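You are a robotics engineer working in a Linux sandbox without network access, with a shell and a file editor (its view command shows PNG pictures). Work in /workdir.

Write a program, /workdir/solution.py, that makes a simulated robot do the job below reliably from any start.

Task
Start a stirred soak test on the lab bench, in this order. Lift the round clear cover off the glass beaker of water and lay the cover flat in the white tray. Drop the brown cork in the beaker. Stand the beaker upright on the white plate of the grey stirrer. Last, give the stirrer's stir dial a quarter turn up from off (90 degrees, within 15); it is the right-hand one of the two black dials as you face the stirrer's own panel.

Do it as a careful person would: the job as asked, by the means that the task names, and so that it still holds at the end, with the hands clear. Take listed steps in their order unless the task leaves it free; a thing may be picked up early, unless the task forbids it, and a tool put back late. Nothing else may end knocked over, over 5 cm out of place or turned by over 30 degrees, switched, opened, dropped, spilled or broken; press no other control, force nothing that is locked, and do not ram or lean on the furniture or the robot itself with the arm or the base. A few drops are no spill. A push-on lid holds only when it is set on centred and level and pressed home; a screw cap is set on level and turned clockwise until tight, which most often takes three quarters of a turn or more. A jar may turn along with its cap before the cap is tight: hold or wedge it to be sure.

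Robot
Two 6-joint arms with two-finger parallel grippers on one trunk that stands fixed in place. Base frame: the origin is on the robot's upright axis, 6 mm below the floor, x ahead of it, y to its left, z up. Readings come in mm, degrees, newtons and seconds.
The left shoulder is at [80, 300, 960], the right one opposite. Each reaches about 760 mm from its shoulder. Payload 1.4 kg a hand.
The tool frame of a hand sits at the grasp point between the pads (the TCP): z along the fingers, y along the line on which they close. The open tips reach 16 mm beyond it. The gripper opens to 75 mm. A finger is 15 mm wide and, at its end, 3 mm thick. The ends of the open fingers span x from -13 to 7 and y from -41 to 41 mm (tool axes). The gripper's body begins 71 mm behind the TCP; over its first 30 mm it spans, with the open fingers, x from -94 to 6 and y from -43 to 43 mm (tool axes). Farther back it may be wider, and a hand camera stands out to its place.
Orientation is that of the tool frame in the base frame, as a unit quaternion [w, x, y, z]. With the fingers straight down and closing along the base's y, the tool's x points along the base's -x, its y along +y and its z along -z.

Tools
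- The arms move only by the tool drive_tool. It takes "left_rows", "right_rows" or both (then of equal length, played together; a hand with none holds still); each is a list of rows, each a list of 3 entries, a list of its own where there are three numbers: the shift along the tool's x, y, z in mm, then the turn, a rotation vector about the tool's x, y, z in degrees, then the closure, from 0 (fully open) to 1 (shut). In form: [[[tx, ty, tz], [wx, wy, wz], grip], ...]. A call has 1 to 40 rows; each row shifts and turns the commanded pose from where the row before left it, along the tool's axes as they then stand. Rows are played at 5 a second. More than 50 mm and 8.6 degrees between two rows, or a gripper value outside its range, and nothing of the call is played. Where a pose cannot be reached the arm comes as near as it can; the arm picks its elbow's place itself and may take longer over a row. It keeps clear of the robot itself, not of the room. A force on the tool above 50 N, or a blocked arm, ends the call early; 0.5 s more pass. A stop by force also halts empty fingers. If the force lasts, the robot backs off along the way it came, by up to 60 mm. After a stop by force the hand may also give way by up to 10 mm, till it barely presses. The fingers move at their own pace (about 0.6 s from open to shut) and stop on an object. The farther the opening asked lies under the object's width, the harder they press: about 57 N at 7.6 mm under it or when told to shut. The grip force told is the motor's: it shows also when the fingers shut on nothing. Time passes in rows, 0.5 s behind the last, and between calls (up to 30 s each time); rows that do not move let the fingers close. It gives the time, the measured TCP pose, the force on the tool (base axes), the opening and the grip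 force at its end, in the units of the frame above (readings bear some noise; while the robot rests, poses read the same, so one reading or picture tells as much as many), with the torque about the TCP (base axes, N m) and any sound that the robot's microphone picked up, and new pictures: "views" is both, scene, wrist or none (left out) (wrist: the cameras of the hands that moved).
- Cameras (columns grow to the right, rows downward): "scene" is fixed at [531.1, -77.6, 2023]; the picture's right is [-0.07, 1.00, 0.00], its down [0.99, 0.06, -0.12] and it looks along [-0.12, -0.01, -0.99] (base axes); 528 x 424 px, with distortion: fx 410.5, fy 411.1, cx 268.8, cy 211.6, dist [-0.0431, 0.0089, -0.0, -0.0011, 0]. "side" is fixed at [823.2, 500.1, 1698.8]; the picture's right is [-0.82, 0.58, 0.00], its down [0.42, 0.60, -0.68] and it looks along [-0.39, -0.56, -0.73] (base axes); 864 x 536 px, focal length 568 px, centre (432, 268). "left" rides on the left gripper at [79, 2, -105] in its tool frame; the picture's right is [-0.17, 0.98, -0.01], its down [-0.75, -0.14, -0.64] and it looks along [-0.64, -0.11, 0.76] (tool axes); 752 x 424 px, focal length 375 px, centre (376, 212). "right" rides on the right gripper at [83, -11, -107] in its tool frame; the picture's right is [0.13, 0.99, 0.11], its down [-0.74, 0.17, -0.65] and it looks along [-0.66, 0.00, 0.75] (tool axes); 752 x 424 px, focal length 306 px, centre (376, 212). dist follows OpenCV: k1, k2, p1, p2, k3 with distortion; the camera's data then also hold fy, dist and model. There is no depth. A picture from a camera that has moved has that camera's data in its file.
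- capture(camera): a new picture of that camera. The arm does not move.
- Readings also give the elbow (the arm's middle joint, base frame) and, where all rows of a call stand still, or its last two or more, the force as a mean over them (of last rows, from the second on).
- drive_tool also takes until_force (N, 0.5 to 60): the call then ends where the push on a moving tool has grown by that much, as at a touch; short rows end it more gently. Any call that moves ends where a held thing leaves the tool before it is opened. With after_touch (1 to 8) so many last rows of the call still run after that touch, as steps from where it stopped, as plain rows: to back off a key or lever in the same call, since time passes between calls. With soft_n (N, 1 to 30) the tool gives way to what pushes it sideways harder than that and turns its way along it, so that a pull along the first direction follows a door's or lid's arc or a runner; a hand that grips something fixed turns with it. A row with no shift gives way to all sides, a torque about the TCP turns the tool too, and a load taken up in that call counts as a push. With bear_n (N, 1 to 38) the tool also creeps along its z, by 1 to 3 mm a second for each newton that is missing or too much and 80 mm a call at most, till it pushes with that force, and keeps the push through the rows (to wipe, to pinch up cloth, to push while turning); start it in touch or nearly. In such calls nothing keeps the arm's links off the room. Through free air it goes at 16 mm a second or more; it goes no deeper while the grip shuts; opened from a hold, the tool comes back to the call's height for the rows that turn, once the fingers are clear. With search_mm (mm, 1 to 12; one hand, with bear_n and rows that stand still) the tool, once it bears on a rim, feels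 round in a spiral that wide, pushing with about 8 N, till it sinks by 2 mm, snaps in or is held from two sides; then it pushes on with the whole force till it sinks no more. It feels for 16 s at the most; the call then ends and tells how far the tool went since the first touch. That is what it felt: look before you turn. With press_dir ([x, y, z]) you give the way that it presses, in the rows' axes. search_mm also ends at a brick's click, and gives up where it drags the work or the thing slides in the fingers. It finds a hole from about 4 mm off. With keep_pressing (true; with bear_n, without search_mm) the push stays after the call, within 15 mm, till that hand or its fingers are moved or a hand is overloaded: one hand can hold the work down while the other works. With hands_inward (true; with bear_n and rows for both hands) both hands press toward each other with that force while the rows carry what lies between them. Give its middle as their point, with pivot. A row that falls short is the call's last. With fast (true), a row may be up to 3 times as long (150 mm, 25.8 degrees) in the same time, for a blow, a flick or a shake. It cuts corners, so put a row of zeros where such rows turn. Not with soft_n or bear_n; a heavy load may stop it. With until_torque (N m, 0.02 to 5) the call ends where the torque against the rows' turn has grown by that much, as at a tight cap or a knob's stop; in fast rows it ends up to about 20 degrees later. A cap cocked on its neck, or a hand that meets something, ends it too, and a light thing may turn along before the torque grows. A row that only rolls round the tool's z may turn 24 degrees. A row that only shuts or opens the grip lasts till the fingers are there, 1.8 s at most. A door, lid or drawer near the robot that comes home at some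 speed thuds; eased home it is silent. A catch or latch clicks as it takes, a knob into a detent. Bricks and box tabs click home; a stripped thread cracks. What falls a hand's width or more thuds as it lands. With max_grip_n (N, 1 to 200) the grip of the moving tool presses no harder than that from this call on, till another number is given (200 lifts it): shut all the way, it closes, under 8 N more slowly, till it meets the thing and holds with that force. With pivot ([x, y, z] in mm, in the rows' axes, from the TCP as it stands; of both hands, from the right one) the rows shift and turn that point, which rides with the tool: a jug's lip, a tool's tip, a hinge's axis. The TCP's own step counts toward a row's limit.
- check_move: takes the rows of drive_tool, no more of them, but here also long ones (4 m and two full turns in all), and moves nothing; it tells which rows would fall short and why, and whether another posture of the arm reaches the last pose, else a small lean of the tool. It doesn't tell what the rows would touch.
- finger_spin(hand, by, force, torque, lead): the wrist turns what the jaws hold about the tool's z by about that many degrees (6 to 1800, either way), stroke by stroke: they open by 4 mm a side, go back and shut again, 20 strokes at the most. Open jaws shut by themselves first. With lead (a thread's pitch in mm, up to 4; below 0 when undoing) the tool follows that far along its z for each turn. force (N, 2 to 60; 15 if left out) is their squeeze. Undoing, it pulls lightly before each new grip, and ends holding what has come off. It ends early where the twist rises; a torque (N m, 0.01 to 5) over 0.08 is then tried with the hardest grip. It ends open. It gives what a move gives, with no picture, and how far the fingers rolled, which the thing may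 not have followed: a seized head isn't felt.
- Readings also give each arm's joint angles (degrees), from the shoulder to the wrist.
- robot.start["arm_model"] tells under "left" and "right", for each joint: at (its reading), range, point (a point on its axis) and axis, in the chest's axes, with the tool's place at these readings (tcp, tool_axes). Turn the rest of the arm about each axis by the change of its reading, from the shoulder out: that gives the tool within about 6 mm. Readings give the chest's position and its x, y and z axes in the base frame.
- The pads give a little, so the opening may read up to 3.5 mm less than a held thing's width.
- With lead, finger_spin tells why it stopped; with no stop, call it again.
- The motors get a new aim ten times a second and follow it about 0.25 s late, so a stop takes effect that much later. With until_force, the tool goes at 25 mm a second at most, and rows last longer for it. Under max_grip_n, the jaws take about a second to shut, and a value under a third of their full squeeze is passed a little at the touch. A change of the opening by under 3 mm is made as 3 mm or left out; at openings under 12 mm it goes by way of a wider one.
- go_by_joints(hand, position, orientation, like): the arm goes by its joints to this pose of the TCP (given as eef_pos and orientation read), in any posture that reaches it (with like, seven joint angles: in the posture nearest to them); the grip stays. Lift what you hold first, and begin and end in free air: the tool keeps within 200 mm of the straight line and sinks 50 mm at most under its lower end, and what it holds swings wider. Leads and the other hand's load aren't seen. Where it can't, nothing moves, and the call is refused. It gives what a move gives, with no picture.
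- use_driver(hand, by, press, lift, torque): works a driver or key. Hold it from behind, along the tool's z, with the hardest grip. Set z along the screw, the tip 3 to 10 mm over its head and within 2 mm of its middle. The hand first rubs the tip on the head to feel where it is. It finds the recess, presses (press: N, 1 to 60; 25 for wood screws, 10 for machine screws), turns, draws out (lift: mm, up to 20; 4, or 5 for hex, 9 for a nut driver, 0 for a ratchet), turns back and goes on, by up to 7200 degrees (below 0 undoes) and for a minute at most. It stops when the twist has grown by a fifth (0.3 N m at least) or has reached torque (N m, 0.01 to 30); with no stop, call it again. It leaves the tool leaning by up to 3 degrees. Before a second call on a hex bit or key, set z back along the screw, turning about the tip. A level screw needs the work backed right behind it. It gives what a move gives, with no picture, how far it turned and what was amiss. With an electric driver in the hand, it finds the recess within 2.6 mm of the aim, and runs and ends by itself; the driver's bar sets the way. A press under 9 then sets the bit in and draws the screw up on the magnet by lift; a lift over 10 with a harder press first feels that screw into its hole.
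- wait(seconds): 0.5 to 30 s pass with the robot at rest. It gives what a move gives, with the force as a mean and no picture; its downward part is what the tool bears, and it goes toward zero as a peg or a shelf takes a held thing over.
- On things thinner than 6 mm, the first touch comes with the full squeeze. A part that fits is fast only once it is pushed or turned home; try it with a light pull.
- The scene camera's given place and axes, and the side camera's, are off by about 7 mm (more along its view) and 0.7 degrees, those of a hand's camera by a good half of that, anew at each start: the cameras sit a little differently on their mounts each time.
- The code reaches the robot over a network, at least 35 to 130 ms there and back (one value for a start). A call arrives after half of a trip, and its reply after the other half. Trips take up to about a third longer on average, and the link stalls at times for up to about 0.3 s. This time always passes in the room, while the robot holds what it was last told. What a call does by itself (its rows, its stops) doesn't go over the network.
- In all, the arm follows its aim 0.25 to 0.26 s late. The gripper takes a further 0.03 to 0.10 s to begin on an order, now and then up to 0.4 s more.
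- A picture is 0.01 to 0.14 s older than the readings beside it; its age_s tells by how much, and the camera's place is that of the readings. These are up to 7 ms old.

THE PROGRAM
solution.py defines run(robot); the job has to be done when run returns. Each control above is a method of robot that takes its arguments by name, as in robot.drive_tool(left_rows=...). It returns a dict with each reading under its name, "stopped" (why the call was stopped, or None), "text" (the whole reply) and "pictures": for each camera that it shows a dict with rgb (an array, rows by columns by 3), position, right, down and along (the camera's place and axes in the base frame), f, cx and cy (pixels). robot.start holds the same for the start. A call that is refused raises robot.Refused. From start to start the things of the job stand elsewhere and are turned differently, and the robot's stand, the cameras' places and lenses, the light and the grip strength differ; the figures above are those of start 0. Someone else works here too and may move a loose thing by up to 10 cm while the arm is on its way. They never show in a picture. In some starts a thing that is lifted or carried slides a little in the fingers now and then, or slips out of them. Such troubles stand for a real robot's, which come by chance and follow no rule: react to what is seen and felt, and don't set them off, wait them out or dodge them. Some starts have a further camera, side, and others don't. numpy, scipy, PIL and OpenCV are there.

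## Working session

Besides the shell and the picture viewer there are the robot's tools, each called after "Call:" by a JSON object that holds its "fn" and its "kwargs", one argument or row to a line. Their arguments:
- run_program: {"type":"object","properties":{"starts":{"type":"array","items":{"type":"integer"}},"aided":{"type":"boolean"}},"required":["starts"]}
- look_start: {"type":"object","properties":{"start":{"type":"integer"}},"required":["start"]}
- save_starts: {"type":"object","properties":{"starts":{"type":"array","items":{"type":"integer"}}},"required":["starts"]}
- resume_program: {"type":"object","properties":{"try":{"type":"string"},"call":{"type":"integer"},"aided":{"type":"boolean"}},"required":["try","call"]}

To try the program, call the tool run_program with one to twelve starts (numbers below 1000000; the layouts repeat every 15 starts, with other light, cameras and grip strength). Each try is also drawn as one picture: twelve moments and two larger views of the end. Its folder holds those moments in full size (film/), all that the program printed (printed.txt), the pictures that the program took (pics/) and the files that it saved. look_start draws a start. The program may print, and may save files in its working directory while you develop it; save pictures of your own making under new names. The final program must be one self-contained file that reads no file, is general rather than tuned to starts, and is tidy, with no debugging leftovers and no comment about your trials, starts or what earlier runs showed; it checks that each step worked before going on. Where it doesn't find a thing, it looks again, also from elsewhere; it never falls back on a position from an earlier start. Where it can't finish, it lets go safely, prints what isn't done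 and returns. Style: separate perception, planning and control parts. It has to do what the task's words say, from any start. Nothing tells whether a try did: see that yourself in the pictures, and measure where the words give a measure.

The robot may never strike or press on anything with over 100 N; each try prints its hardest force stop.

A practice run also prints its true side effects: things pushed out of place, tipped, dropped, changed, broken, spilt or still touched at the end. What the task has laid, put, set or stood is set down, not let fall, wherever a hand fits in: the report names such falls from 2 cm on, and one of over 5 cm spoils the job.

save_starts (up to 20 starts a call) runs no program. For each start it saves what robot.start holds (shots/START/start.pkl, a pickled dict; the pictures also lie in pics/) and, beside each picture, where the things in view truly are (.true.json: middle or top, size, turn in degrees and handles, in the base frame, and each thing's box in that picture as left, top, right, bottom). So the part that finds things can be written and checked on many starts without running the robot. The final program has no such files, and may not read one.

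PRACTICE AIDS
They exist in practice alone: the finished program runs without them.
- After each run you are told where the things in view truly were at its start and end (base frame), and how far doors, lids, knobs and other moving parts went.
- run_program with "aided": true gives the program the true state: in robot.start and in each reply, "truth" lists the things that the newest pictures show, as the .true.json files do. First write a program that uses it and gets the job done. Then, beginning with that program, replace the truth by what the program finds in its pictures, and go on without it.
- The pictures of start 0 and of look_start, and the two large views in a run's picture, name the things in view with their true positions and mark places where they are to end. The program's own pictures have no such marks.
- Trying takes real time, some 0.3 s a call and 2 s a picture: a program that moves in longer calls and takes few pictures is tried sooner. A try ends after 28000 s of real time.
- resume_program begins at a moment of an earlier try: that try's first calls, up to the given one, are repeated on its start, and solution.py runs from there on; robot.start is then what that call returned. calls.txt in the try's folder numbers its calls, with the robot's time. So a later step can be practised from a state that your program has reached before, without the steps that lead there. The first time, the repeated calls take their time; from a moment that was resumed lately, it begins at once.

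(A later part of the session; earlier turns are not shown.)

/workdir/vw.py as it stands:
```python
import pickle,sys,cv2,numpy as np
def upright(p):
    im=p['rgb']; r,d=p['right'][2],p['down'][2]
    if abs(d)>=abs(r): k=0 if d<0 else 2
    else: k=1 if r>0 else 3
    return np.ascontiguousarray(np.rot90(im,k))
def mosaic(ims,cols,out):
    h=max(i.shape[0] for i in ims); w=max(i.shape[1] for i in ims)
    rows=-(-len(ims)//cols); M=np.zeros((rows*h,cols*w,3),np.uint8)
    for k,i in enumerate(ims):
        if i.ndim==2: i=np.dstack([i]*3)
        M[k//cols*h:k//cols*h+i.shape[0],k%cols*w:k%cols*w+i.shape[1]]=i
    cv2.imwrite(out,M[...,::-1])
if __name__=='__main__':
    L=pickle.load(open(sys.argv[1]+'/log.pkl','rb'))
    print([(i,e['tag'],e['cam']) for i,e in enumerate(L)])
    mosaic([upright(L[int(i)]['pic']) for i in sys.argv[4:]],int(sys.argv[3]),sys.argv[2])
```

```bash
cd /workdir && cat src/d_find.py src/f_control.py
```

```text
# ======================================================================================================
# Perception: finding things anew, and keeping track of them
# ======================================================================================================

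class TopView(Edges):
    """A view redrawn from straight above, true to scale at one height."""

    CORNER, EXTENT, CELL = np.array([-100.0, -1000.0]), (460, 800), 2.5

    def __init__(self, view, height):
        rows, columns = np.indices(self.EXTENT[::-1])
        self.places = np.dstack([self.place(np.dstack([columns, rows])), np.full(rows.shape, height)])
        camera = view.camera(view.world.belief)
        self.pixels = view.picture.project(camera, self.places)
        super().__init__(sample(view.picture.rgb, self.pixels))
        self.free = sample(view.free, self.pixels, cv2.BORDER_CONSTANT) * (camera.local(self.places)[..., 2] > 50)
        if "edge" in view.world.belief:
            self.free *= view.world.pose("edge").local(self.places)[..., 0] > 0

    @classmethod
    def place(cls, cells):
        return cls.CORNER + cls.CELL * np.asarray(cells)

    @classmethod
    def cells(cls, places):
        return (places[..., :2] - cls.CORNER) / cls.CELL

    def ring_scores(self, ring, tone):
        """How well a convex ring fits round each place of the half-size view, for each quarter of the ring."""
        layers = self.edge_map(tone[0], tone[1] != 0, 3)
        corners = np.vstack([ring, ring[:1]])[:, :2] / (2 * self.CELL)
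        lengths = np.r_[0, np.cumsum(np.linalg.norm(np.diff(corners, axis=0), axis=1))]
        marks = (np.arange(32) + 0.5) * lengths[-1] / 32
        spots = np.column_stack([np.interp(marks, lengths, column) for column in corners.T])
        normals = np.diff(corners, axis=0)[np.searchsorted(lengths, marks) - 1] @ [[0, 1], [-1, 0]] * (tone[1] or 1)
        scores = np.zeros((4, *layers.shape[1:]), np.float32)
        for index, (spot, normal) in enumerate(zip(np.rint(spots).astype(int), normals)):
            layer = layers[round(bearing(normal) * len(layers) / 360) % len(layers)]
            scores[index // 8] += np.roll(layer, -spot[::-1], (0, 1))
        return scores / 8

    def sweep(self, patterns, count):
        """The best places for patterns, each a label and some (ring, tone) pairs, as (place, label)."""
        best = np.zeros((self.EXTENT[1] // 2, self.EXTENT[0] // 2), np.float32)
        choice = np.zeros(best.shape, int)
        for index, (_, rings) in enumerate(patterns):
            quarters = sum(self.ring_scores(ring, tone) for ring, tone in rings) / len(rings)
            score = (quarters.mean(0) + 0.5 * quarters.min(0)) * self.free[::2, ::2]
            choice[score > best] = index
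            best = np.maximum(best, score)
        found = []
        while len(found) < count and best.max() > 0:
            column, row = cv2.minMaxLoc(best)[3]
            found.append((self.place([2 * column + 0.5, 2 * row + 0.5]), patterns[choice[row, column]][0]))
            cv2.circle(best, (column, row), 4, 0, -1)
        return found


def turned(ring, yaw):
    return ring @ spin(UP * yaw).T


def guess_stirrer(world, view):
    """The stirrer may be under each pale square, facing either way."""
    height, eye = BENCH_HEIGHT + PLATE_HEIGHT, view.camera(world.belief).p
    patterns = [((yaw, seeming), [(turned(oblong(PLATE_WIDTH, PLATE_WIDTH), yaw) * seeming, PALE)])
                for yaw in range(-90, 0, 5) for seeming in np.geomspace(0.78, 1.3, 11)]
    for place, (yaw, seeming) in TopView(view, height).sweep(patterns, 3):
        nearer = eye[2] / (eye[2] + (seeming - 1) * height)  # a larger stirrer stands on a higher bench
        for quarter in (0, 90):
            yield {"room": [0.0, seeming * nearer], "stirrer": [*(eye[:2] + nearer * (place - eye[:2])), yaw + quarter]}


def guess_edge(world, view):
    """The bench's front edge is the first long straight line before the stirrer."""
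    top, stirrer = TopView(view, world.level()), world.pose("stirrer")
    layers = top.edge_map("light", False, 2)
    gaps, spans = np.arange(160.0, 450.0, 2.5), np.arange(-450.0, 450.0, 10.0)
    yaws = bearing(stirrer.R[:, 0]) + np.arange(-35, 35, 0.5)
    scores = np.zeros((len(yaws), len(gaps)))
    for row, yaw in enumerate(yaws):
        cells = top.cells(stirrer.p - gaps[:, None, None] * heading(yaw) + spans[:, None] * heading(yaw + 90))
        seen = sample(top.free, cells, cv2.BORDER_CONSTANT)
        layer = layers[round(yaw * len(layers) / 360) % len(layers)]
        scores[row] = np.sum(sample(layer, cells / 2 - 0.25) * seen, 1) / (seen.sum(1) + 15)
    row = np.argmax(scores.max(1))
    gap = gaps[np.argmax(scores[row] > 0.65 * scores.max())] + 2
    yield {"edge": [*(stirrer.p - gap * heading(yaws[row]))[:2], yaws[row]]}


def guess_tray(world, view):
    """The tray may be where an oblong rim has a shaded wall inside it, and a floor nearly as white as the plate."""
    height = TRAY_HEIGHT * world.scale()
    sizes = [world.belief["tray"][3:5]] if "tray" in world.belief else [
        (length, width) for length in range(140, 205, 10) for width in range(110, min(length, 160), 10)]
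    patterns = [((yaw, length, width), [(turned(ring, yaw), tone) for ring, tone in tray_rim(length, width)[:2]])
                for yaw in range(0, 180, 6) for length, width in sizes]
    top = TopView(view, world.level() + height)
    plate = view.picture.project(view.camera(world.belief), world.pose("stirrer")(circle(50, PLATE_HEIGHT)))
    if view.source not in HANDS and view.shows("stirrer", plate).all():
        light = view.picture.channels["light"]
        top.free *= cv2.blur(sample(light, top.pixels), (25, 25)) > 0.82 * np.median(sample(light, plate[None]))
    for place, shape in top.sweep(patterns, 4):
        yield {"tray": [*place, *shape, height]}


def guess_round(world, view, name, height, radius, tones):
    """A round thing may be where a level circle shows at this height over its holder."""
    scale = world.scale(name)
    top = TopView(view, world.level(world.holder[name]) + height * scale)
    for tone in tones:
        for place, _ in top.sweep([(None, [(circle(radius * scale * share), tone)]) for share in (0.96, 1.0, 1.04)], 3):
            yield {name: [*place, 0, 0, 0, 0]}


def guess_beaker(world, view):
    if "cover" in world.stack("beaker"):
        yield from guess_round(world, view, "beaker", BEAKER_HEIGHT, COVER_RADIUS, (YELLOW, PLAIN))
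    else:
        yield from guess_round(world, view, "beaker", BEAKER_HEIGHT, BEAKER_RADIUS, (PLAIN,))
    yield from guess_round(world, view, "beaker", WATER_LEVEL, WATER_RADIUS, (BLUE, PLAIN))


def guess_cover(world, view):
    return guess_round(world, view, "cover", COVER_THICKNESS, COVER_RADIUS, (YELLOW, PLAIN))


def guess_cork(world, view):
    radius, length = CORK_RADIUS * world.scale("cork"), CORK_LENGTH * world.scale("cork")
    patterns = [(yaw, [(turned(oblong(length + 2, 2 * radius + 2), yaw), BROWN)]) for yaw in range(0, 180, 15)]
    top = TopView(view, world.level(world.holder["cork"]) + radius)
    top.free *= top.brown()
    for place, yaw in top.sweep(patterns, 3):
        yield {"cork": [*place, radius, 0, 0, yaw]}


GUESSES = {"stirrer": guess_stirrer, "edge": guess_edge, "tray": guess_tray,
           "beaker": guess_beaker, "cover": guess_cover, "cork": guess_cork}


def clutter_map(world, view):
    """For each cell of a top view: how far off the nearest unknown thing on the bench is."""
    top = TopView(view, world.level())
    known = np.any([view.silhouette(world.belief, name, 7) for name in world.things() if name != "edge"], 0)
    open_bench = (top.free > sample(known.astype(np.uint8), top.pixels)) & (world.pose("edge").local(top.places)[..., 0] > 12)
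    light, yellow = (np.linalg.norm(top.slopes[channel], axis=2) for channel in ("light", "yellow"))
    marked = cv2.blur((((light > 3) | (yellow > 2.5)) & open_bench).astype(np.float32), (7, 7)) > 0.25
    marked &= cv2.blur(marked.astype(np.float32), (25, 25)) > 0.2
    return cv2.distanceTransform((~marked).astype(np.uint8), cv2.DIST_L2, 3) * top.CELL


Sighting = namedtuple("Sighting", "rating belief")


def sighting(view, name, belief, guess):
    belief, outline = fit(view, view.world.stack(name), belief, guess)
    return Sighting(outline.support(), belief)


def best(sightings):
    return max(sightings, key=lambda seen: seen.rating, default=Sighting(0.0, None))


def scan(view, name, near=None):
    """Sightings of a thing on its holder, all over a view or near a place."""
    world = view.world
    for values in GUESSES[name](world, view):
        guess, belief = world.belief.shifted(), world.belief.shifted()
        for group, numbers in values.items():
            guess.set(group, numbers, SPREADS[group][0])
            belief.set(group, numbers, SPREADS[group][1])
        if near is None or norm(FLAT * (world.pose(name, guess).p - near)) < 160:
            yield sighting(view, name, belief, guess)


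class Eyes:
    """Takes pictures and keeps the world's belief in step with them."""

    PLAIN_SIGHT, SURE, FAINT = 0.7, 0.45, 0.25  # ratings

    def __init__(self, robot, world):
        self.robot, self.world = robot, world
        self.fixed = [camera for camera in ("scene", "side") if camera in robot.start["pictures"]]

    def accept(self, seen, least):
        if seen.rating >= least:
            self.world.belief = seen.belief
        return seen.rating >= least

    def view(self, source):
        """A new picture, lined up by the hand's own fingers and by the stirrer."""
        world = self.world
        view = View(world, source, self.robot.capture(camera=source)["pictures"][source])
        for name in [source] * (source in HANDS) + ["stirrer"] * ("stirrer" in world.holder):
            self.accept(sighting(view, name, world.belief, world.belief), self.SURE)
        return view

    def follow(self, view, name):
        """Fit a thing where it is believed to be, unless it shows much better nearby. Tells whether it was seen."""
        world, belief = self.world, self.world.belief
        stayed = sighting(view, name, belief, belief)
        if self.accept(stayed, self.PLAIN_SIGHT):
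            return True
        anywhere, *guesses = (belief.shifted().loosen(name, world.freedom(name, distance)) for distance in (60, 6, 20))
        moved = best(sighting(view, name, anywhere, guess) for guess in guesses)
        if max(stayed.rating, moved.rating) < self.SURE:
            moved = best([moved, *scan(view, name, world.pose(name).p)])
        return self.accept(moved, max(stayed.rating + 0.1, 0.35)) or self.accept(stayed, self.FAINT)

    def find(self, view, name, holders=("bench",)):
        """Look all over a view for a thing on any of these holders. Tells whether it was seen."""
        world, before, found = self.world, dict(self.world.holder), {}
        for holder in holders:
            world.holder[name] = holder
            found[holder] = best(scan(view, name))
        world.holder[name] = max(found, key=lambda holder: found[holder].rating)
        if self.accept(found[world.holder[name]], 0.35):
            return True
        world.holder = before
        return False


# ======================================================================================================
# Control: moving soft, sticky arms to true poses
# ======================================================================================================

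class Arm:
    """Drives one arm. Friction makes each joint trail its aim, so the aim is set that far ahead."""

    SLACK = np.array([0.5, 1.2, 0.7, 0.75, 0.75, 0.7])  # how far an aim moves at least before its joint turns back

    def __init__(self, robot, world, hand):
        self.robot, self.world, self.hand, self.kinematics = robot, world, hand, world.kinematics[hand]
        self.aim, self.closure = world.angles[hand], 0.0
        self.rising, self.falling = self.SLACK / 2, -self.SLACK / 2

    @property
    def tool(self):
        return self.world.tool(self.hand)

    @property
    def opening(self):
        return self.world.opening[self.hand]

    def drive(self, aims):
        """Send the motors through aims, and let them come to rest."""
        poses = [self.kinematics.forward(aim) for aim in [self.aim, *sweep(self.kinematics, [self.aim, *aims], 45, 8), aims[-1]]]
        steps = [a.inverse() @ b for a, b in zip(poses, poses[1:])]
        rows = [[step.p.tolist(), spin_of(step.R).tolist(), self.closure] for step in steps]
        for first in range(0, len(rows), 40):
            reply = self.robot.drive_tool(**{f"{self.hand}_rows": rows[first:first + 40]})
            self.world.read(reply)
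            if reply["stopped"] or "out of reach" in reply["text"]:
                self.aim = self.world.angles[self.hand]
                raise Setback(f"the {self.hand} arm stopped short ({reply['stopped'] or 'out of reach'})")
        self.aim = aims[-1]

    def follow(self, postures):
        """Go through postures, and learn how far the joints trail there."""
        start = self.world.angles[self.hand]
        aims, last, sense = [self.aim], start, np.zeros(6)
        for angles in postures:
            moving = np.abs(angles - last) > 0.02
            last, sense = np.where(moving, angles, last), np.where(moving, np.sign(angles - last), sense)
            aims.append(np.where(moving, angles + np.where(sense > 0, self.rising, self.falling), aims[-1]))
        self.drive(aims[1:])
        end = self.world.angles[self.hand]
        trail, kept = np.clip(self.aim - end, -2, 2), np.exp(-norm(end - start) / 10)
        slack = kept * (self.rising - self.falling) + (1 - kept) * self.SLACK
        far = np.abs(end - start) > 1
        self.rising = np.where(sense > 0, trail, np.where(far, trail + slack, self.rising))
        self.falling = np.where(sense < 0, trail, np.where(far, trail - slack, self.falling))
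        self.sense = sense

    def travel(self, pose):
        goal = self.world.motor_angles(self.hand, pose)
        if goal is None:
            raise Setback(f"the {self.hand} arm can't reach its goal")
        self.follow(route(self.world, self.hand, goal))

    def slide(self, *poses, stride=10.0):
        self.follow(line(self.world, self.hand, poses, stride))

    def settle(self, pose, tolerance):
        """Come to a nearby pose within a tolerance along each tool axis. The light wrist joints take up small misses."""
        wrist = np.eye(6)[3:5]
        for _ in range(10):
            miss, angles = self.tool.local(pose.p) / tolerance, self.world.angles[self.hand]
            if np.abs(miss).max() < 1:
                return
            rates = np.transpose([self.tool.local(self.world.tool(self.hand, angles + joint).p) / tolerance for joint in wrist])
            trim = np.linalg.lstsq(rates, miss, rcond=None)[0]
            if norm(trim) < 1.0 and np.abs(miss - rates @ trim).max() < 0.8:
                self.follow([angles + trim @ wrist])
            else:
                self.slide(pose, stride=5.0)
        if np.abs(self.tool.local(pose.p) / tolerance).max() > 3:
            raise Setback(f"the {self.hand} hand didn't get to its place")

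    def creep(self, pose, tolerance):
        """Advance along the fingers to a pose in ever shorter moves."""
        for remaining in (12, 4):
            if self.tool.local(pose.p)[2] > remaining + 3:
                self.slide(pose.advanced(-remaining), stride=5.0)
        self.settle(pose, tolerance)

    def grip(self, opening):
        self.closure = float(np.clip(1 - opening / FULL_OPENING, 0, 1))
        self.drive([self.aim] * 3)

    def rise(self):
        """From the starting posture, straight up and in toward the shoulder, then home."""
        tool, base = self.tool, self.kinematics.base
        self.slide(Pose(base * FLAT + 230 * unit(FLAT * (tool.p - base)) + max(tool.p[2], base[2] + 80) * UP, tool.R), stride=25)
        angles = self.world.angles[self.hand]
        self.follow(sweep(self.kinematics, [angles, np.r_[angles[0], HOME[1:]], HOME]))

    def park(self):
        if norm(self.world.angles[self.hand] - HOME) > 5:
            self.follow(route(self.world, self.hand, HOME))
```

```bash
cd /workdir && cat src/e_plan.py
```

```text
# ======================================================================================================
# Planning: grasps, and ways to them that keep clear of things
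# ======================================================================================================

HOME = np.array([0.0, -25.0, 88.0, 82.0, 90.0, 0.0])
CLUTTER_HEIGHT, TRAVEL_HEIGHT = 180.0, 240.0
TOUCH = 1000.0
PINCH_OPENING, LAY_OPENING, CORK_OPENING, DIAL_OPENING = 26.0, 16.0, 64.0, 26.0

Plan = namedtuple("Plan", "cost hand poses")


class Setback(Exception):
    """A step didn't go as planned."""


def posture(world, hand, pose):
    """Motor angles for a pose, short of the joints' limits and of a straight elbow; None if there are none."""
    angles, limits = world.motor_angles(hand, pose), world.kinematics[hand].limits
    if angles is None or np.any(angles < limits[:, 0] + 3) or np.any(angles > limits[:, 1] - 3) or angles[2] < 30:
        return None
    return angles


def azimuth(world, hand, point):
    return bearing(point - world.kinematics[hand].base)


def hulls(world):
    """Convex bodies that wrap the things, each with its name."""
    for name in world.things():
        if name == "edge":
            yield name, Solid(oblong(1000, 4000, -900), oblong(1000, 4000)).placed(world.pose(name) @ Pose(500 * AHEAD))
        elif name == "tray":
            length, width, height = world.belief[name][3:]
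            inner, outer = oblong(length, width), oblong(length + 2 * TRAY_RIM, width + 2 * TRAY_RIM)
            for side in range(4):
                wall = np.array([inner[side - 1], outer[side - 1], outer[side], inner[side]])
                yield name, Solid(wall, wall + height * UP).placed(world.pose(name))
        elif name == "stirrer":
            yield from zip(("plate", "housing", "stir knob", "stir bar", "heat knob", "heat bar"), world.solids(name)[2:])
        else:
            yield name, world.solids(name)[0]


class Surroundings:
    """What an arm and its load have to keep clear of."""

    def __init__(self, world, hand, opening=None, ignored=()):
        self.world, self.hand = world, hand
        self.opening = world.opening[hand] if opening is None else opening
        solids = [(world.holder.get(name) == hand, solid) for name, solid in hulls(world) if name not in ignored]
        self.planes = [solid.planes() for held, solid in solids if not held]
        self.load = world.tool(hand).local(np.vstack([np.zeros((0, 3))] + [solid.points[::4] for held, solid in solids if held]))
        other, = set(HANDS) - {hand}
        self.other_arm = arm_balls(world, other, world.angles[other], world.opening[other])

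    def cost(self, angles, least_margin=2.0):
        """Nothing for a posture with room to spare, and over TOUCH for one that touches something."""
        world = self.world
        centres, radii = arm_balls(world, self.hand, angles, self.opening)
        tool = world.tool(self.hand, angles)
        centres, radii = np.vstack([centres, tool(self.load)]), np.r_[radii, np.zeros(len(self.load))]
        to_other_arm = np.linalg.norm(centres[:, None] - self.other_arm[0], axis=2) - self.other_arm[1] - 20
        gaps = np.array([(centres @ normals.T - offsets).max(1) for normals, offsets in self.planes] + [to_other_arm.min(1)]) - radii
        margins = np.clip(0.2 * (TIP_REACH - tool.local(centres)[:, 2]), least_margin, 25)
        cost = 60 * np.sum(np.maximum(1 - gaps / margins, 0).max(1) ** 2) + TOUCH * (gaps.min() < 0)
        if world.clutter is not None:
            beside = sample(world.clutter, TopView.cells(centres)[None])[0]
            gap = np.min(np.maximum(beside, centres[:, 2] - world.level() - CLUTTER_HEIGHT) - radii)
            cost += 0.5 * max(25 - gap, 0)
        return cost


def choose(world, plans, task, opening=None, ignored=()):
    """The cheapest plan that is in reach and touches nothing, counting its tightest pass."""
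    surroundings = {hand: Surroundings(world, hand, opening, ignored) for hand in HANDS}
    chosen = Plan(np.inf, None, None)
    for plan in sorted(plans, key=lambda plan: plan.cost):
        if plan.cost >= chosen.cost:
            break
        postures = list(takewhile(lambda angles: angles is not None, (posture(world, plan.hand, pose) for pose in plan.poses)))
        if len(postures) == len(plan.poses):
            tightest = max(surroundings[plan.hand].cost(angles) for angles in postures)
            cost = plan.cost + tightest + max(0.0, 50 - min(angles[2] for angles in postures))
            if tightest < TOUCH and cost < chosen.cost:
                chosen = plan._replace(cost=cost)
    if chosen.hand is None:
        raise Setback(f"no hand has the reach and the room to {task}")
    return chosen


def sweep(kinematics, waypoints, stride=25.0, swing=5.5):
    """Postures along straight lines in joint space, no farther apart at the tool than a stride and a swing."""
    path = []
    for start, end in zip(waypoints, waypoints[1:]):
        poses = [kinematics.forward(angles) for angles in np.linspace(start, end, 5)]
        steps = [a.inverse() @ b for a, b in zip(poses, poses[1:])]
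        count = 1 + int(4 * max(max(norm(step.p) / stride, norm(spin_of(step.R)) / swing) for step in steps))
        path.extend(np.linspace(start, end, count + 1)[1:])
    return path


def raised(world, hand, angles):
    """A list of the posture, if any, that holds the tool as these angles do but above the things on the bench."""
    tool = world.tool(hand, angles)
    lift, inward = max(world.level() + TRAVEL_HEIGHT - tool.p[2], 0) * UP, -heading(azimuth(world, hand, tool.p))
    options = [posture(world, hand, tool + (lift + back * inward)) for back in range(0, 200, 20)]
    return [option for option in options if option is not None][:1]


def route(world, hand, goal):
    """Postures that lead to a goal, directly or by a detour above the bench."""
    start, surroundings = world.angles[hand], Surroundings(world, hand)
    detours = product(([], raised(world, hand, start)), ([], [HOME]), ([], raised(world, hand, goal)))
    paths = [sweep(world.kinematics[hand], [start, *sum(detour, []), goal]) for detour in detours]
    return min(paths, key=lambda path: sum(1 + surroundings.cost(angles, 25.0) for angles in path))


def line(world, hand, poses, stride):
    """Postures that take the tool along straight lines through poses."""
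    path, poses = [], [world.tool(hand), *poses]
    for start, end in zip(poses, poses[1:]):
        count = 1 + int(max(norm(end.p - start.p) / stride, norm(spin_of(start.R.T @ end.R)) / 4))
        path += [world.motor_angles(hand, start.toward(end, share)) for share in np.linspace(0, 1, count + 1)[1:]]
    if any(angles is None for angles in path):
        raise Setback(f"the {hand} arm can't reach along a line")
    return path


def plan_vantage(world, point, hands=HANDS, distance=330.0):
    """A pose above the bench from which a hand's camera sees a point, past the open fingers."""
    plans = []
    for hand, pitch, away, swerve in product(hands, range(80, 20, -5), (0, 40, 80, 140, 200), (0, 20, -20)):
        axes = tool_axes(azimuth(world, hand, point) + swerve, pitch)
        sight = spin(LEFT * -22)[:, 2] * (distance + away)
        pose = Pose(point - axes @ (world.lens[hand].p + sight), axes)
        if pose.p[2] > world.level() + 150 and norm(FLAT * (pose.p - world.kinematics[hand].base)) > 190:
            plans.append(Plan((80 - pitch) / 2 + away / 8 + abs(swerve) / 3, hand, [pose, pose + -30 * UP]))
    return choose(world, plans, "look at the bench", FULL_OPENING)


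def plan_pinch(world, hands=HANDS):
    """Pinch the cover's overhang between level fingers."""
    cover, scale = world.pose("cover"), world.scale("cover")
    middle = world.pose("beaker").p * FLAT + (cover.p[2] + COVER_THICKNESS * scale / 2 + 0.5) * UP
    standoff = BEAKER_RADIUS * world.scale("beaker") + 2.0 + TIP_REACH
    tray, plans = world.pose("tray").p, []
    for hand, swerve, pitch, roll in product(hands, range(-60, 61, 10), (0, 3, 6, 9, 12), (90, -90)):
        yaw = azimuth(world, hand, middle) + swerve
        pinch = Pose(middle, tool_axes(yaw, pitch, roll)).advanced(-standoff)
        strain = max(norm(FLAT * (tray - world.kinematics[hand].base)) - 600, 0)
        plans.append(Plan(abs(swerve) / 4 + 2 * pitch + strain / 2, hand, [pinch, pinch.advanced(-45), pinch + 40 * UP]))
    return choose(world, plans, "pinch the cover", PINCH_OPENING, ("cover", "beaker"))


def plan_lay(world, hand):
    """Poses that bring the cover's far edge to the tray's floor, lower its near edge on a finger, and slip away."""
    scale, floor = world.scale("cover"), world.pose("tray").p * FLAT + world.level("tray") * UP
    radius, plans = COVER_RADIUS * scale, []
    held = world.tool(hand).local(world.solids("cover")[0].points)
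    for swerve, roll, pitch in product(range(-50, 51, 10), (90, -90), (22, 26, 30)):
        yaw = azimuth(world, hand, floor) + swerve
        axes = tool_axes(yaw, pitch, roll)
        rim = held @ axes.T
        middle = rim.mean(0) * FLAT + rim[:, 2].min() * UP - radius * (1 - np.cos(np.radians(pitch))) * heading(yaw)
        touch = Pose(floor - middle, axes)
        tip = touch([0, -np.sign(axes[2, 1]) * LAY_OPENING / 2, TIP_REACH])
        for steeper, height in ((20, 10), (20, 16), (10, 22)):
            drop = max(tip[2] - floor[2] - height, 0)
            lowered = touch.swung(steeper * heading(yaw + 90), tip) + -drop * (UP + 0.25 * heading(yaw))
            cost = abs(swerve) / 4 + pitch + height + abs(roll - np.sign(world.tool(hand).R[2, 1]) * 90)
            plans.append(Plan(cost, hand, [touch, lowered, lowered.advanced(-40), touch + 70 * UP]))
    return choose(world, plans, "lay the cover in the tray", LAY_OPENING, ("cover",))


def plan_cork_grasp(world):
    """Take the lying cork by its ends or by its sides, with the fingertips just above the bench."""
    cork, plans = world.pose("cork"), []
    floor, fingers = world.level(world.holder["cork"]), hand_balls(CORK_OPENING)[0][:16]
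    for hand, swerve, pitch, roll in product(HANDS, range(-90, 91, 6), range(5, 100, 5), (0, 20, -20, 35, -35)):
        axes = tool_axes(azimuth(world, hand, cork.p) + swerve, pitch, roll)
        off_axis = abs(wrapped(bearing(axes[:, 1]) - bearing(cork.R[:, 0]), 180))
        askew = min(np.hypot(off_axis, roll) / 15, (90 - off_axis) / 35)
        if askew < 1:
            grasp = Pose(cork.p - axes @ [-1.0, 0.0, 9.0], axes)
            grasp += max(floor + 3.0 - grasp(fingers)[:, 2].min(), 0) * UP
            strain = max(norm(FLAT * (world.pose("beaker").p - world.kinematics[hand].base)) - 650, 0)
            cost = abs(pitch - 65) / 3 + abs(swerve) / 6 + abs(roll) + 20 * askew ** 2 + strain / 3
            plans.append(Plan(cost, hand, [grasp, grasp.advanced(-60), grasp + 40 * UP]))
    return choose(world, plans, "take the cork", CORK_OPENING, ("cork",))


def plan_drop(world, hand):
    """Hold the cork just over the middle of the beaker's mouth."""
    mouth, held, plans = world.seat("beaker").p, world.belief["cork"][:3], []
    for swerve, pitch, roll, height in product((0, 15, -15), range(-10, 60, 5), (0, 45, -45), (16, 24, 36)):
        axes = tool_axes(azimuth(world, hand, mouth) + swerve, pitch, roll)
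        release = Pose(mouth + height * UP - axes @ held, axes)
        cost = abs(swerve) / 3 + abs(pitch - 45) / 4 + abs(roll) / 3 + height
        plans.append(Plan(cost, hand, [release, release.advanced(-50) + 20 * UP]))
    return choose(world, plans, "hold the cork over the beaker", CORK_OPENING, ("cork",))


def set_down_poses(world, hand, held, place):
    """Costs and poses of a hand that stand the beaker, held at a pose in the tool frame, at or near a place."""
    yaw = azimuth(world, hand, place)
    for swerve, nearer in product((0, 15, -15, 30, -30), (0, 10, 20)):
        turn = spin(UP * (yaw + swerve - bearing(held.R[2])))
        yield abs(swerve) / 4 + nearer / 2, Pose(place - nearer * heading(yaw), turn) @ held.inverse()


def plan_beaker_grasp(world, place):
    """Grip the beaker's body from the side, high up, such that the same hand can stand it at a place."""
    beaker, scale, plans = world.pose("beaker"), world.scale("beaker"), []
    radius = BEAKER_RADIUS * scale
    depth = 14.0 if 2 * radius < FULL_OPENING - 4 else -np.sqrt(max(radius ** 2 - (FULL_OPENING / 2 - 0.5) ** 2, 0))
    for hand, swerve, pitch, below in product(HANDS, range(-40, 41, 10), range(10, 32, 3), (20, 13)):
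        axes = tool_axes(azimuth(world, hand, beaker.p) + swerve, pitch)
        grasp = Pose(beaker.p + (BEAKER_HEIGHT * scale - below) * UP, axes).advanced(depth - TIP_REACH)
        for cost, stand in set_down_poses(world, hand, grasp.inverse() @ beaker, place):
            poses = [grasp, grasp.advanced(-70), stand, stand + 25 * UP]
            plans.append(Plan(cost + abs(swerve) / 4 + abs(pitch - 18) / 2 + 20 - below, hand, poses))
    return choose(world, plans, "carry the beaker", FULL_OPENING, ("beaker",))


def plan_set_down(world, hand, place):
    held = Pose().nudged(world.belief["beaker"])
    plans = [Plan(cost, hand, [stand, stand + 25 * UP, stand.advanced(-70)])
             for cost, stand in set_down_poses(world, hand, held, place)]
    return choose(world, plans, "set the beaker down", FULL_OPENING, ("beaker",))


def plan_dial(world, angle):
    """Grip the stir dial's bar and swing the hand clockwise round the dial's axis by an angle."""
    dial, scale, plans = world.dial(), world.scale(), []
    for hand, flip, tilt in product(HANDS, (0, 180), range(-40, 51, 10)):
        axes = dial.R @ spin(UP * flip) @ spin(LEFT * (180 + tilt))
        corner = 7.5 * abs(np.sin(np.radians(tilt)))
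        tips = dial.advanced(KNOB_DEPTH * scale + 2.0 + corner).p
        grasp = Pose(tips, axes).advanced(-TIP_REACH)
        poses = [grasp.swung(-share * angle * dial.R[:, 2], dial.p) for share in np.linspace(0, 1, 5)]
        plans.append(Plan(abs(tilt) / 4, hand, poses + [grasp.advanced(-60), poses[-1].advanced(-60)]))
    return choose(world, plans, "turn the stir dial", DIAL_OPENING, ("stir bar",))
```

```bash
cd /workdir && cat src/g_job.py src/z_debug.py mk.sh dev.py fm.py
```

```text
# ======================================================================================================
# The job's steps
# ======================================================================================================

class Job:
    """Each step looks where its things are, acts, and looks again; it raises a Setback if it didn't work."""

    def __init__(self, robot):
        self.world = World(robot.start)
        self.eyes = Eyes(robot, self.world)
        self.arms = {hand: Arm(robot, self.world, hand) for hand in HANDS}
        self.lined_up = set()

    def survey(self):
        world, eyes = self.world, self.eyes
        for arm in self.arms.values():
            arm.rise()
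        view = eyes.view("scene")
        for name in ("stirrer", "edge", "tray", "cork", "beaker"):
            if name == "beaker":
                world.holder["cover"] = "beaker"
                world.belief.set("cover", np.zeros(6), [1, 1, 0, 0, 0, 0])
            if not eyes.find(view, name):
                raise Setback(f"the {name} wasn't found")
        world.belief.loosen("tray", [5, 5, 1, 10, 10, 0])
        world.clutter = clutter_map(world, view)

    def take_arm(self, hand):
        """An arm to work with, its errors measured and the other one out of the way."""
        arm = self.arms[hand]
        for other in self.arms.values():
            if other is not arm:
                other.park()
        if hand not in self.lined_up:
            arm.travel(plan_vantage(self.world, self.world.pose("stirrer")([-80, 0, 80]), [hand]).poses[0])
            if not self.eyes.follow(self.eyes.view(hand), "stirrer"):
                raise Setback(f"the {hand} camera doesn't see the stirrer")
            self.lined_up.add(hand)
        return arm

    def look(self, arm, *names):
        """Update things from a hand's camera; returns how far the first was from where it was believed."""
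        before, view = self.world.pose(names[0]).p, self.eyes.view(arm.hand)
        for name in names:
            if not self.eyes.follow(view, name):
                raise Setback(f"the {name} isn't where it was")
        return norm(self.world.pose(names[0]).p - before)

    def approach(self, name, planner, opening, offsets):
        """Bring a hand to where a plan begins, looking on the way and planning anew if the thing has moved.

        Returns the arm, and the plan's poses as they lie after the last look.
        """
        world = self.world
        for _ in range(6):
            plan = planner()
            fresh = plan.hand not in self.lined_up
            arm = self.take_arm(plan.hand)
            if fresh:
                continue
            relative = [world.pose(name).inverse() @ pose for pose in plan.poses]
            if opening:
                arm.grip(opening)
            for move, offset in zip((arm.travel, arm.slide), offsets):
                move(offset(world.pose(name) @ relative[0]))
                if self.look(arm, name) > 12:
                    break
            else:
                return arm, [world.pose(name) @ pose for pose in relative]
        raise Setback(f"the {name} doesn't stay put")

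    def uncover(self):
        world = self.world
        arm, (pinch, back, lifted) = self.approach("beaker", lambda: plan_pinch(world), PINCH_OPENING, (
            lambda pose: pose.advanced(-45) + 50 * UP, lambda pose: pose.advanced(-25)))
        arm.creep(pinch, [3.0, 2.0, 1.0])
        arm.grip(0)
        world.put("cover", arm.hand, world.pose("cover"), [1, 1, 1, 2, 2, 2])
        arm.slide(lifted)
        self.look(arm, "cover", "beaker")
        arm, (touch, lowered, away, above) = self.approach("tray", lambda: plan_lay(world, arm.hand), None, (
            lambda pose: pose + 70 * UP,))
        arm.slide(touch + 10 * UP)
        arm.settle(touch, 3.0)
        arm.grip(LAY_OPENING)
        world.put("cover", "tray", Pose(world.pose("tray").p * FLAT + world.level("tray") * UP), [8, 8, 0, 0, 0, 0])
        arm.slide(lowered, stride=5)
        arm.slide(away, stride=5)
        self.look(arm, "cover")

    def add_cork(self):
        world = self.world
        arm, (grasp, back, lifted) = self.approach("cork", lambda: plan_cork_grasp(world), CORK_OPENING, (
            lambda pose: pose.advanced(-60) + 30 * UP, lambda pose: pose.advanced(-28)))
        arm.creep(grasp, [2.0, 3.0, 2.0])
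        arm.grip(0)
        world.put("cork", arm.hand, world.pose("cork"), [2, 2, 2, 5, 5, 5])
        arm.slide(lifted)
        self.look(arm, "cork")
        arm, (release, away) = self.approach("beaker", lambda: plan_drop(world, arm.hand), None, (
            lambda pose: pose.advanced(-50) + 20 * UP,))
        arm.settle(release, 3.0)
        arm.grip(CORK_OPENING)
        del world.holder["cork"]
        arm.slide(away)
        self.look(arm, "beaker")

    def move_beaker(self):
        world = self.world
        place = lambda: world.pose("stirrer").p * FLAT + world.level("plate") * UP
        arm, (grasp, *_) = self.approach("beaker", lambda: plan_beaker_grasp(world, place()), FULL_OPENING, (
            lambda pose: pose.advanced(-70) + 30 * UP, lambda pose: pose.advanced(-40)))
        arm.settle(grasp.advanced(-25), [4.0, 0.7, 4.0])
        self.look(arm, "beaker")
        arm.creep(grasp, [3.0, 1.0, 1.5])
        self.look(arm, "beaker")
        arm.grip(0)
        world.put("beaker", arm.hand, world.pose("beaker"), [1, 1, 1, 1, 1, 1])
        arm.slide(grasp + 25 * UP)
        self.look(arm, "beaker")
        arm, (stand, above, away) = self.approach("stirrer", lambda: plan_set_down(world, arm.hand, place()), None, (
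            lambda pose: pose + 25 * UP,))
        self.look(arm, "beaker")
        arm.slide(stand + -2 * UP, stride=4)
        arm.grip(FULL_OPENING)
        world.put("beaker", "plate", Pose(world.pose("beaker").p * FLAT + world.level("plate") * UP), [3, 3, 0, 0, 0, 0])
        arm.slide(away, stride=5)
        self.look(arm, "beaker")

    def turn_dial(self):
        world = self.world
        arm, poses = self.approach("stirrer", lambda: plan_dial(world, 90), DIAL_OPENING, (
            lambda pose: pose.advanced(-60) + 20 * UP, lambda pose: pose.advanced(-25)))
        arm.creep(poses[0], [1.5, 1.5, 1.0])
        arm.grip(0)
        self.eyes.view(arm.hand)
        arm.slide(*poses[1:5])
        arm.settle(poses[4], 2)
        self.eyes.view(arm.hand)
        arm.grip(DIAL_OPENING)
        world.belief.set("dials", [90, 0], [20, 0])
        arm.slide(poses[-1])
        self.look(arm, "stirrer")
        arm.park()


def run(robot):
    job = Job(robot)
    for step in (job.survey, job.uncover, job.add_cork, job.move_beaker, job.turn_dial):
        step()


# ---------------------------------------------------------------- dev only
import pickle, time, traceback, os
np.set_printoptions(precision=1, suppress=True, linewidth=250)
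_out = open('out.txt', 'w'); _S = dict(n=0, calls=0, view=None, looks=[], clock=0, t0=time.time())
def log(*a): _out.write(' '.join(map(str, a)) + '\n'); _out.flush()
def _flush():
    v = _S['view']
    if v is None: return
    w = v.world; _S['view'] = None
    try:
        o = Outline(v, w.belief, w.things() + [v.source] * (v.source in HANDS), spacing=6); im = v.picture.rgb.copy(); off, st = o.offsets(3.0)
        for (x, y), d, k in zip(o.spots, off, st): cv2.circle(im, (int(round(x)), int(round(y))), 1 if v.source in HANDS else 0, (0, 255, 0) if abs(d) < 1.2 and k > .3 else (255, 0, 0), -1)
    except Exception: im = v.picture.rgb
    cv2.imwrite(f"f{_S['n']:02d}.jpg", (im[::-1, ::-1] if v.source in HANDS else im)[..., ::-1])
class _Robot:
    def __init__(s, r): s.r, s.start, s.Refused = r, r.start, r.Refused
    def drive_tool(s, **k):
        _flush(); r = s.r.drive_tool(**k); _S['calls'] += 1; _S['reply'] = r; _S['clock'] = r['clock']
        extra = [l for l in r['text'].split('\n') if not l.startswith(('left_', 'right_', 'chest', 'clock')) and l.strip()]
        if r['stopped'] or any(('sound' in l or 'heard' in l or 'reach' in l) for l in extra) or _S['calls'] == 1: log('   TEXT', r['stopped'], extra)
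        return r
    def capture(s, camera):
        _flush(); r = s.r.capture(camera=camera); _S['calls'] += 1; _S['n'] += 1; w = _S['world']
        _S['looks'].append(dict(n=_S['n'], cam=camera, pic=r['pictures'][camera], truth=r.get('truth'), belief=(w.belief.mean.copy(), w.belief.covariance.copy(), dict(w.belief.slots)),
                                holder=dict(w.holder), angles=dict(w.angles), opening=dict(w.opening)))
        log(f"  PIC {_S['n']} {camera} call {_S['calls']} t {_S['clock']:.0f}", *[f"{t['name'].split()[-1]} {t['centre']} {t.get('tilt', t.get('now'))}" for t in r.get('truth') or [] if t['name'] in ('sample pot lid', 'lab beaker', 'agglomerate cork', 'stirrer plate stir dial')])
        return r
def _wrap(owner, name, after=None, before=None):
    f = owner[name] if isinstance(owner, dict) else getattr(owner, name)
    def g(*a, **k):
        b = before(*a, **k) if before else None
        r = f(*a, **k)
        if after: after(b, r, *a, **k)
        return r
    g.__name__ = name
    owner.__setitem__(name, g) if isinstance(owner, dict) else setattr(owner, name, g)
_R = []
def _seen(b, r, s, view, name, *a, **k):
    w = s.world; msg = ''
    if name in w.holder:
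        P = w.pose(name); msg = f"{w.holder[name]} {P.p} tilt {np.degrees(np.arccos(min(1, P.R[2, 2]))):.1f}" + (f" moved {P.p - b}" if b is not None else '') + (f" in tool {w.tool(view.source).local(P.p)}" if view.source in HANDS else '')
        if name == 'tray': msg += f" {w.belief['tray'][2:]}"
        if name == 'beaker': msg += f" dia {70 * w.scale('beaker'):.1f}"
        if name == 'stirrer': msg += f" dials {w.belief['dials']}"
    log('     seen', name, r, ' '.join(_R), msg); _R.clear()
def _viewed(b, r, s, source):
    _S['view'] = r; log('     anchors', ' '.join(_R), *([s.world.belief[f'{source} {g}'] for g in ('joints', 'base', 'mount', 'play')] if source in HANDS else [])); _R.clear()
def _followed(b, r, s, postures, *a, **k):
    w = s.world; R = _S['reply']; _S.setdefault('moves', []).append(dict(hand=s.hand, aim=s.aim.copy(), q=w.angles[s.hand].copy(), goal=postures[-1], start=b, sense=getattr(s, 'sense', None), n=len(postures), F=R[s.hand + '_force'], T=R[s.hand + '_torque'], load=w.holder.get('beaker') == s.hand))
    log(f"    {s.hand[0]} n{len(postures)} at {s.tool.p} miss {s.tool.p - w.tool(s.hand, postures[-1]).p} F {np.array(R[s.hand + '_force'])}", *([w.angles[s.hand].round()] if len(postures) > 3 else []))
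def _chosen(b, r, w, plans, task, *a, **k):
    P = r.poses[0]; z = P.R[:, 2]
    log(f"  PLAN {task} {r.hand} c{r.cost:.0f} y{wrapped(bearing(z) - azimuth(w, r.hand, P.p)):.0f} p{-np.degrees(np.arcsin(z[2])):.0f} r{np.degrees(np.arctan2(P.R[2, 1], -P.R[2, 0])):.0f} {time.time() - b:.1f}s")
_wrap(World, '__init__', lambda b, r, s, st: _S.update(world=s))
_wrap(globals(), 'sighting', lambda b, r, v, name, *a, **k: _R.append(f'{r.rating:.2f}'))
_wrap(globals(), 'choose', _chosen, lambda *a, **k: time.time())
_wrap(Eyes, 'view', _viewed)
for _n in ('follow', 'find'): _wrap(Eyes, _n, _seen, lambda s, v, name, *a, **k: s.world.pose(name).p if name in s.world.holder else None)
_wrap(Arm, 'follow', _followed, lambda s, *a, **k: s.world.angles[s.hand].copy())
_wrap(Arm, 'grip', lambda b, r, s, o, *a, **k: log(f"    {s.hand[0]} GRIP {o:.1f} -> {s.opening} {_S['reply'][s.hand + '_gripper_force']} shift {s.tool.p - b} F {_S['reply'][s.hand + '_force']}"), lambda s, *a, **k: s.tool.p)
_wrap(Setback, '__init__', lambda b, r, s, *a: log('  SETBACK', *a))
for _n in ('survey', 'uncover', 'add_cork', 'move_beaker', 'turn_dial'): _wrap(Job, _n, None, lambda s, _n=_n: log('STEP', _n, f"call {_S['calls']} real {time.time() - _S['t0']:.0f}"))
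_run = run
def run(robot):
    try: _run(_Robot(robot))
    except Exception: log(traceback.format_exc()); print('EXC', traceback.format_exc().split('\n')[-2])
    _flush(); log('END', f"calls {_S['calls']} real {time.time() - _S['t0']:.0f} clock {_S['clock']}")
    pickle.dump(dict(start=robot.start, looks=_S['looks'], moves=_S.get('moves')), open('looks.pkl', 'wb'))
#!/bin/bash
# ./mk.sh -> dev build, ./mk.sh final -> clean build
cd /workdir; python3 - "$1" <<'P'
import glob,sys
parts=[open(f).read().strip('\n') for f in sorted(glob.glob('src/[a-h]_*.py'))]
if sys.argv[1]!='final': parts.append(open('src/z_debug.py').read().strip('\n'))
if sys.argv[1].endswith('.py'): parts.append(open(sys.argv[1]).read())
src='\n\n\n'.join(parts)+'\n'; compile(src,'solution.py','exec'); open('solution.py','w').write(src); print(len(src.split('\n')),'lines')
P
import pickle,sys,time,glob,os
os.environ['OMP_NUM_THREADS']='1'; os.environ['OPENBLAS_NUM_THREADS']='1'
for f in sorted(glob.glob('/workdir/src/[a-h]_*.py')): exec(compile(open(f).read(),f,'exec'))
from tr import *
from vw import mosaic
cv2.setNumThreads(0)
np.set_printoptions(precision=2,suppress=True,linewidth=200)
def draw(v,o,k=1):
    im=cv2.resize(v.picture.rgb,None,fx=k,fy=k,interpolation=cv2.INTER_CUBIC); off,st=o.offsets(3.0)
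    for (x,y),d,w in zip(o.spots,off,st): cv2.circle(im,(int(round((x+.5)*k-.5)),int(round((y+.5)*k-.5))),1 if k>1 or v.source in HANDS else 0,(0,255,0) if abs(d)<1.2 and w>.3 else (255,0,0),-1)
    return np.ascontiguousarray(im[::-1,::-1]) if v.source in HANDS else im
def quat(q): return Rotation.from_quat([q[1], q[2], q[3], q[0]]).as_matrix()
def start_world(s):
    d=pickle.load(open(f'/workdir/shots/{s}/start.pkl','rb'))
    return d,World(d)
def saved_world(s):
    d,w=start_world(s); m,c,sl,w.holder=pickle.load(open(f'/workdir/shots/{s}/world.pkl','rb')); w.belief=Belief(m,c,sl)
    w.clutter=clutter_map(w,View(w,'scene',d['pictures']['scene'])); w.angles={h:HOME for h in HANDS}
    return w
def why(w,f,*a):
    """closest-to-feasible candidates of a planning call"""
    def ch(world,plans,task,opening=None,ignored=()):
        R=[]
        for p in plans:
            qs=[posture(w,p.hand,x) for x in p.poses]
            if any(q is None for q in qs): continue
            worst=(99,)
                c,r=arm_balls(w,p.hand,q,opening)
                for n,sd in hulls(w):
                    if n in ignored or w.holder.get(n)==p.hand: continue
                    for j in [0]:
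                        g=sd.distance(c)-r; i=g.argmin(); worst=min(worst,(round(g[i],1),n,j,'pose',k,w.tool(p.hand,q).local(c[i]).round().tolist()))
            z=p.poses[0].R[:,2]; R.append((worst,p.hand,round(p.cost),round(wrapped(bearing(z)-azimuth(w,p.hand,p.poses[0].p))),round(-np.degrees(np.arcsin(z[2]))),qs[0].round().tolist()))
        print(task,len(R),'of',len(plans),'reachable')
        for r in sorted(R,reverse=True)[:3]: print('   ',r)
    g=f.__globals__; old=g['choose']; g['choose']=ch; f(w,*a); g['choose']=old
import sys,cv2,glob
from vw import mosaic
d=glob.glob(f'runs/{sys.argv[1]}')[0]; k=float(sys.argv[2]); ns=[int(a) for a in sys.argv[3:]]
ims=[]
for n in ns:
    im=cv2.imread(f'{d}/f{n:02d}.jpg')
    if im is None: continue
    im=cv2.resize(im[...,::-1],None,fx=k,fy=k,interpolation=cv2.INTER_AREA if k<1 else cv2.INTER_CUBIC); cv2.putText(im,str(n),(4,16),0,.6,(255,255,0),2); ims.append(im)
mosaic(ims,max(1,min(len(ims),int(1600//max(i.shape[1] for i in ims)))),'v/a.png')
```

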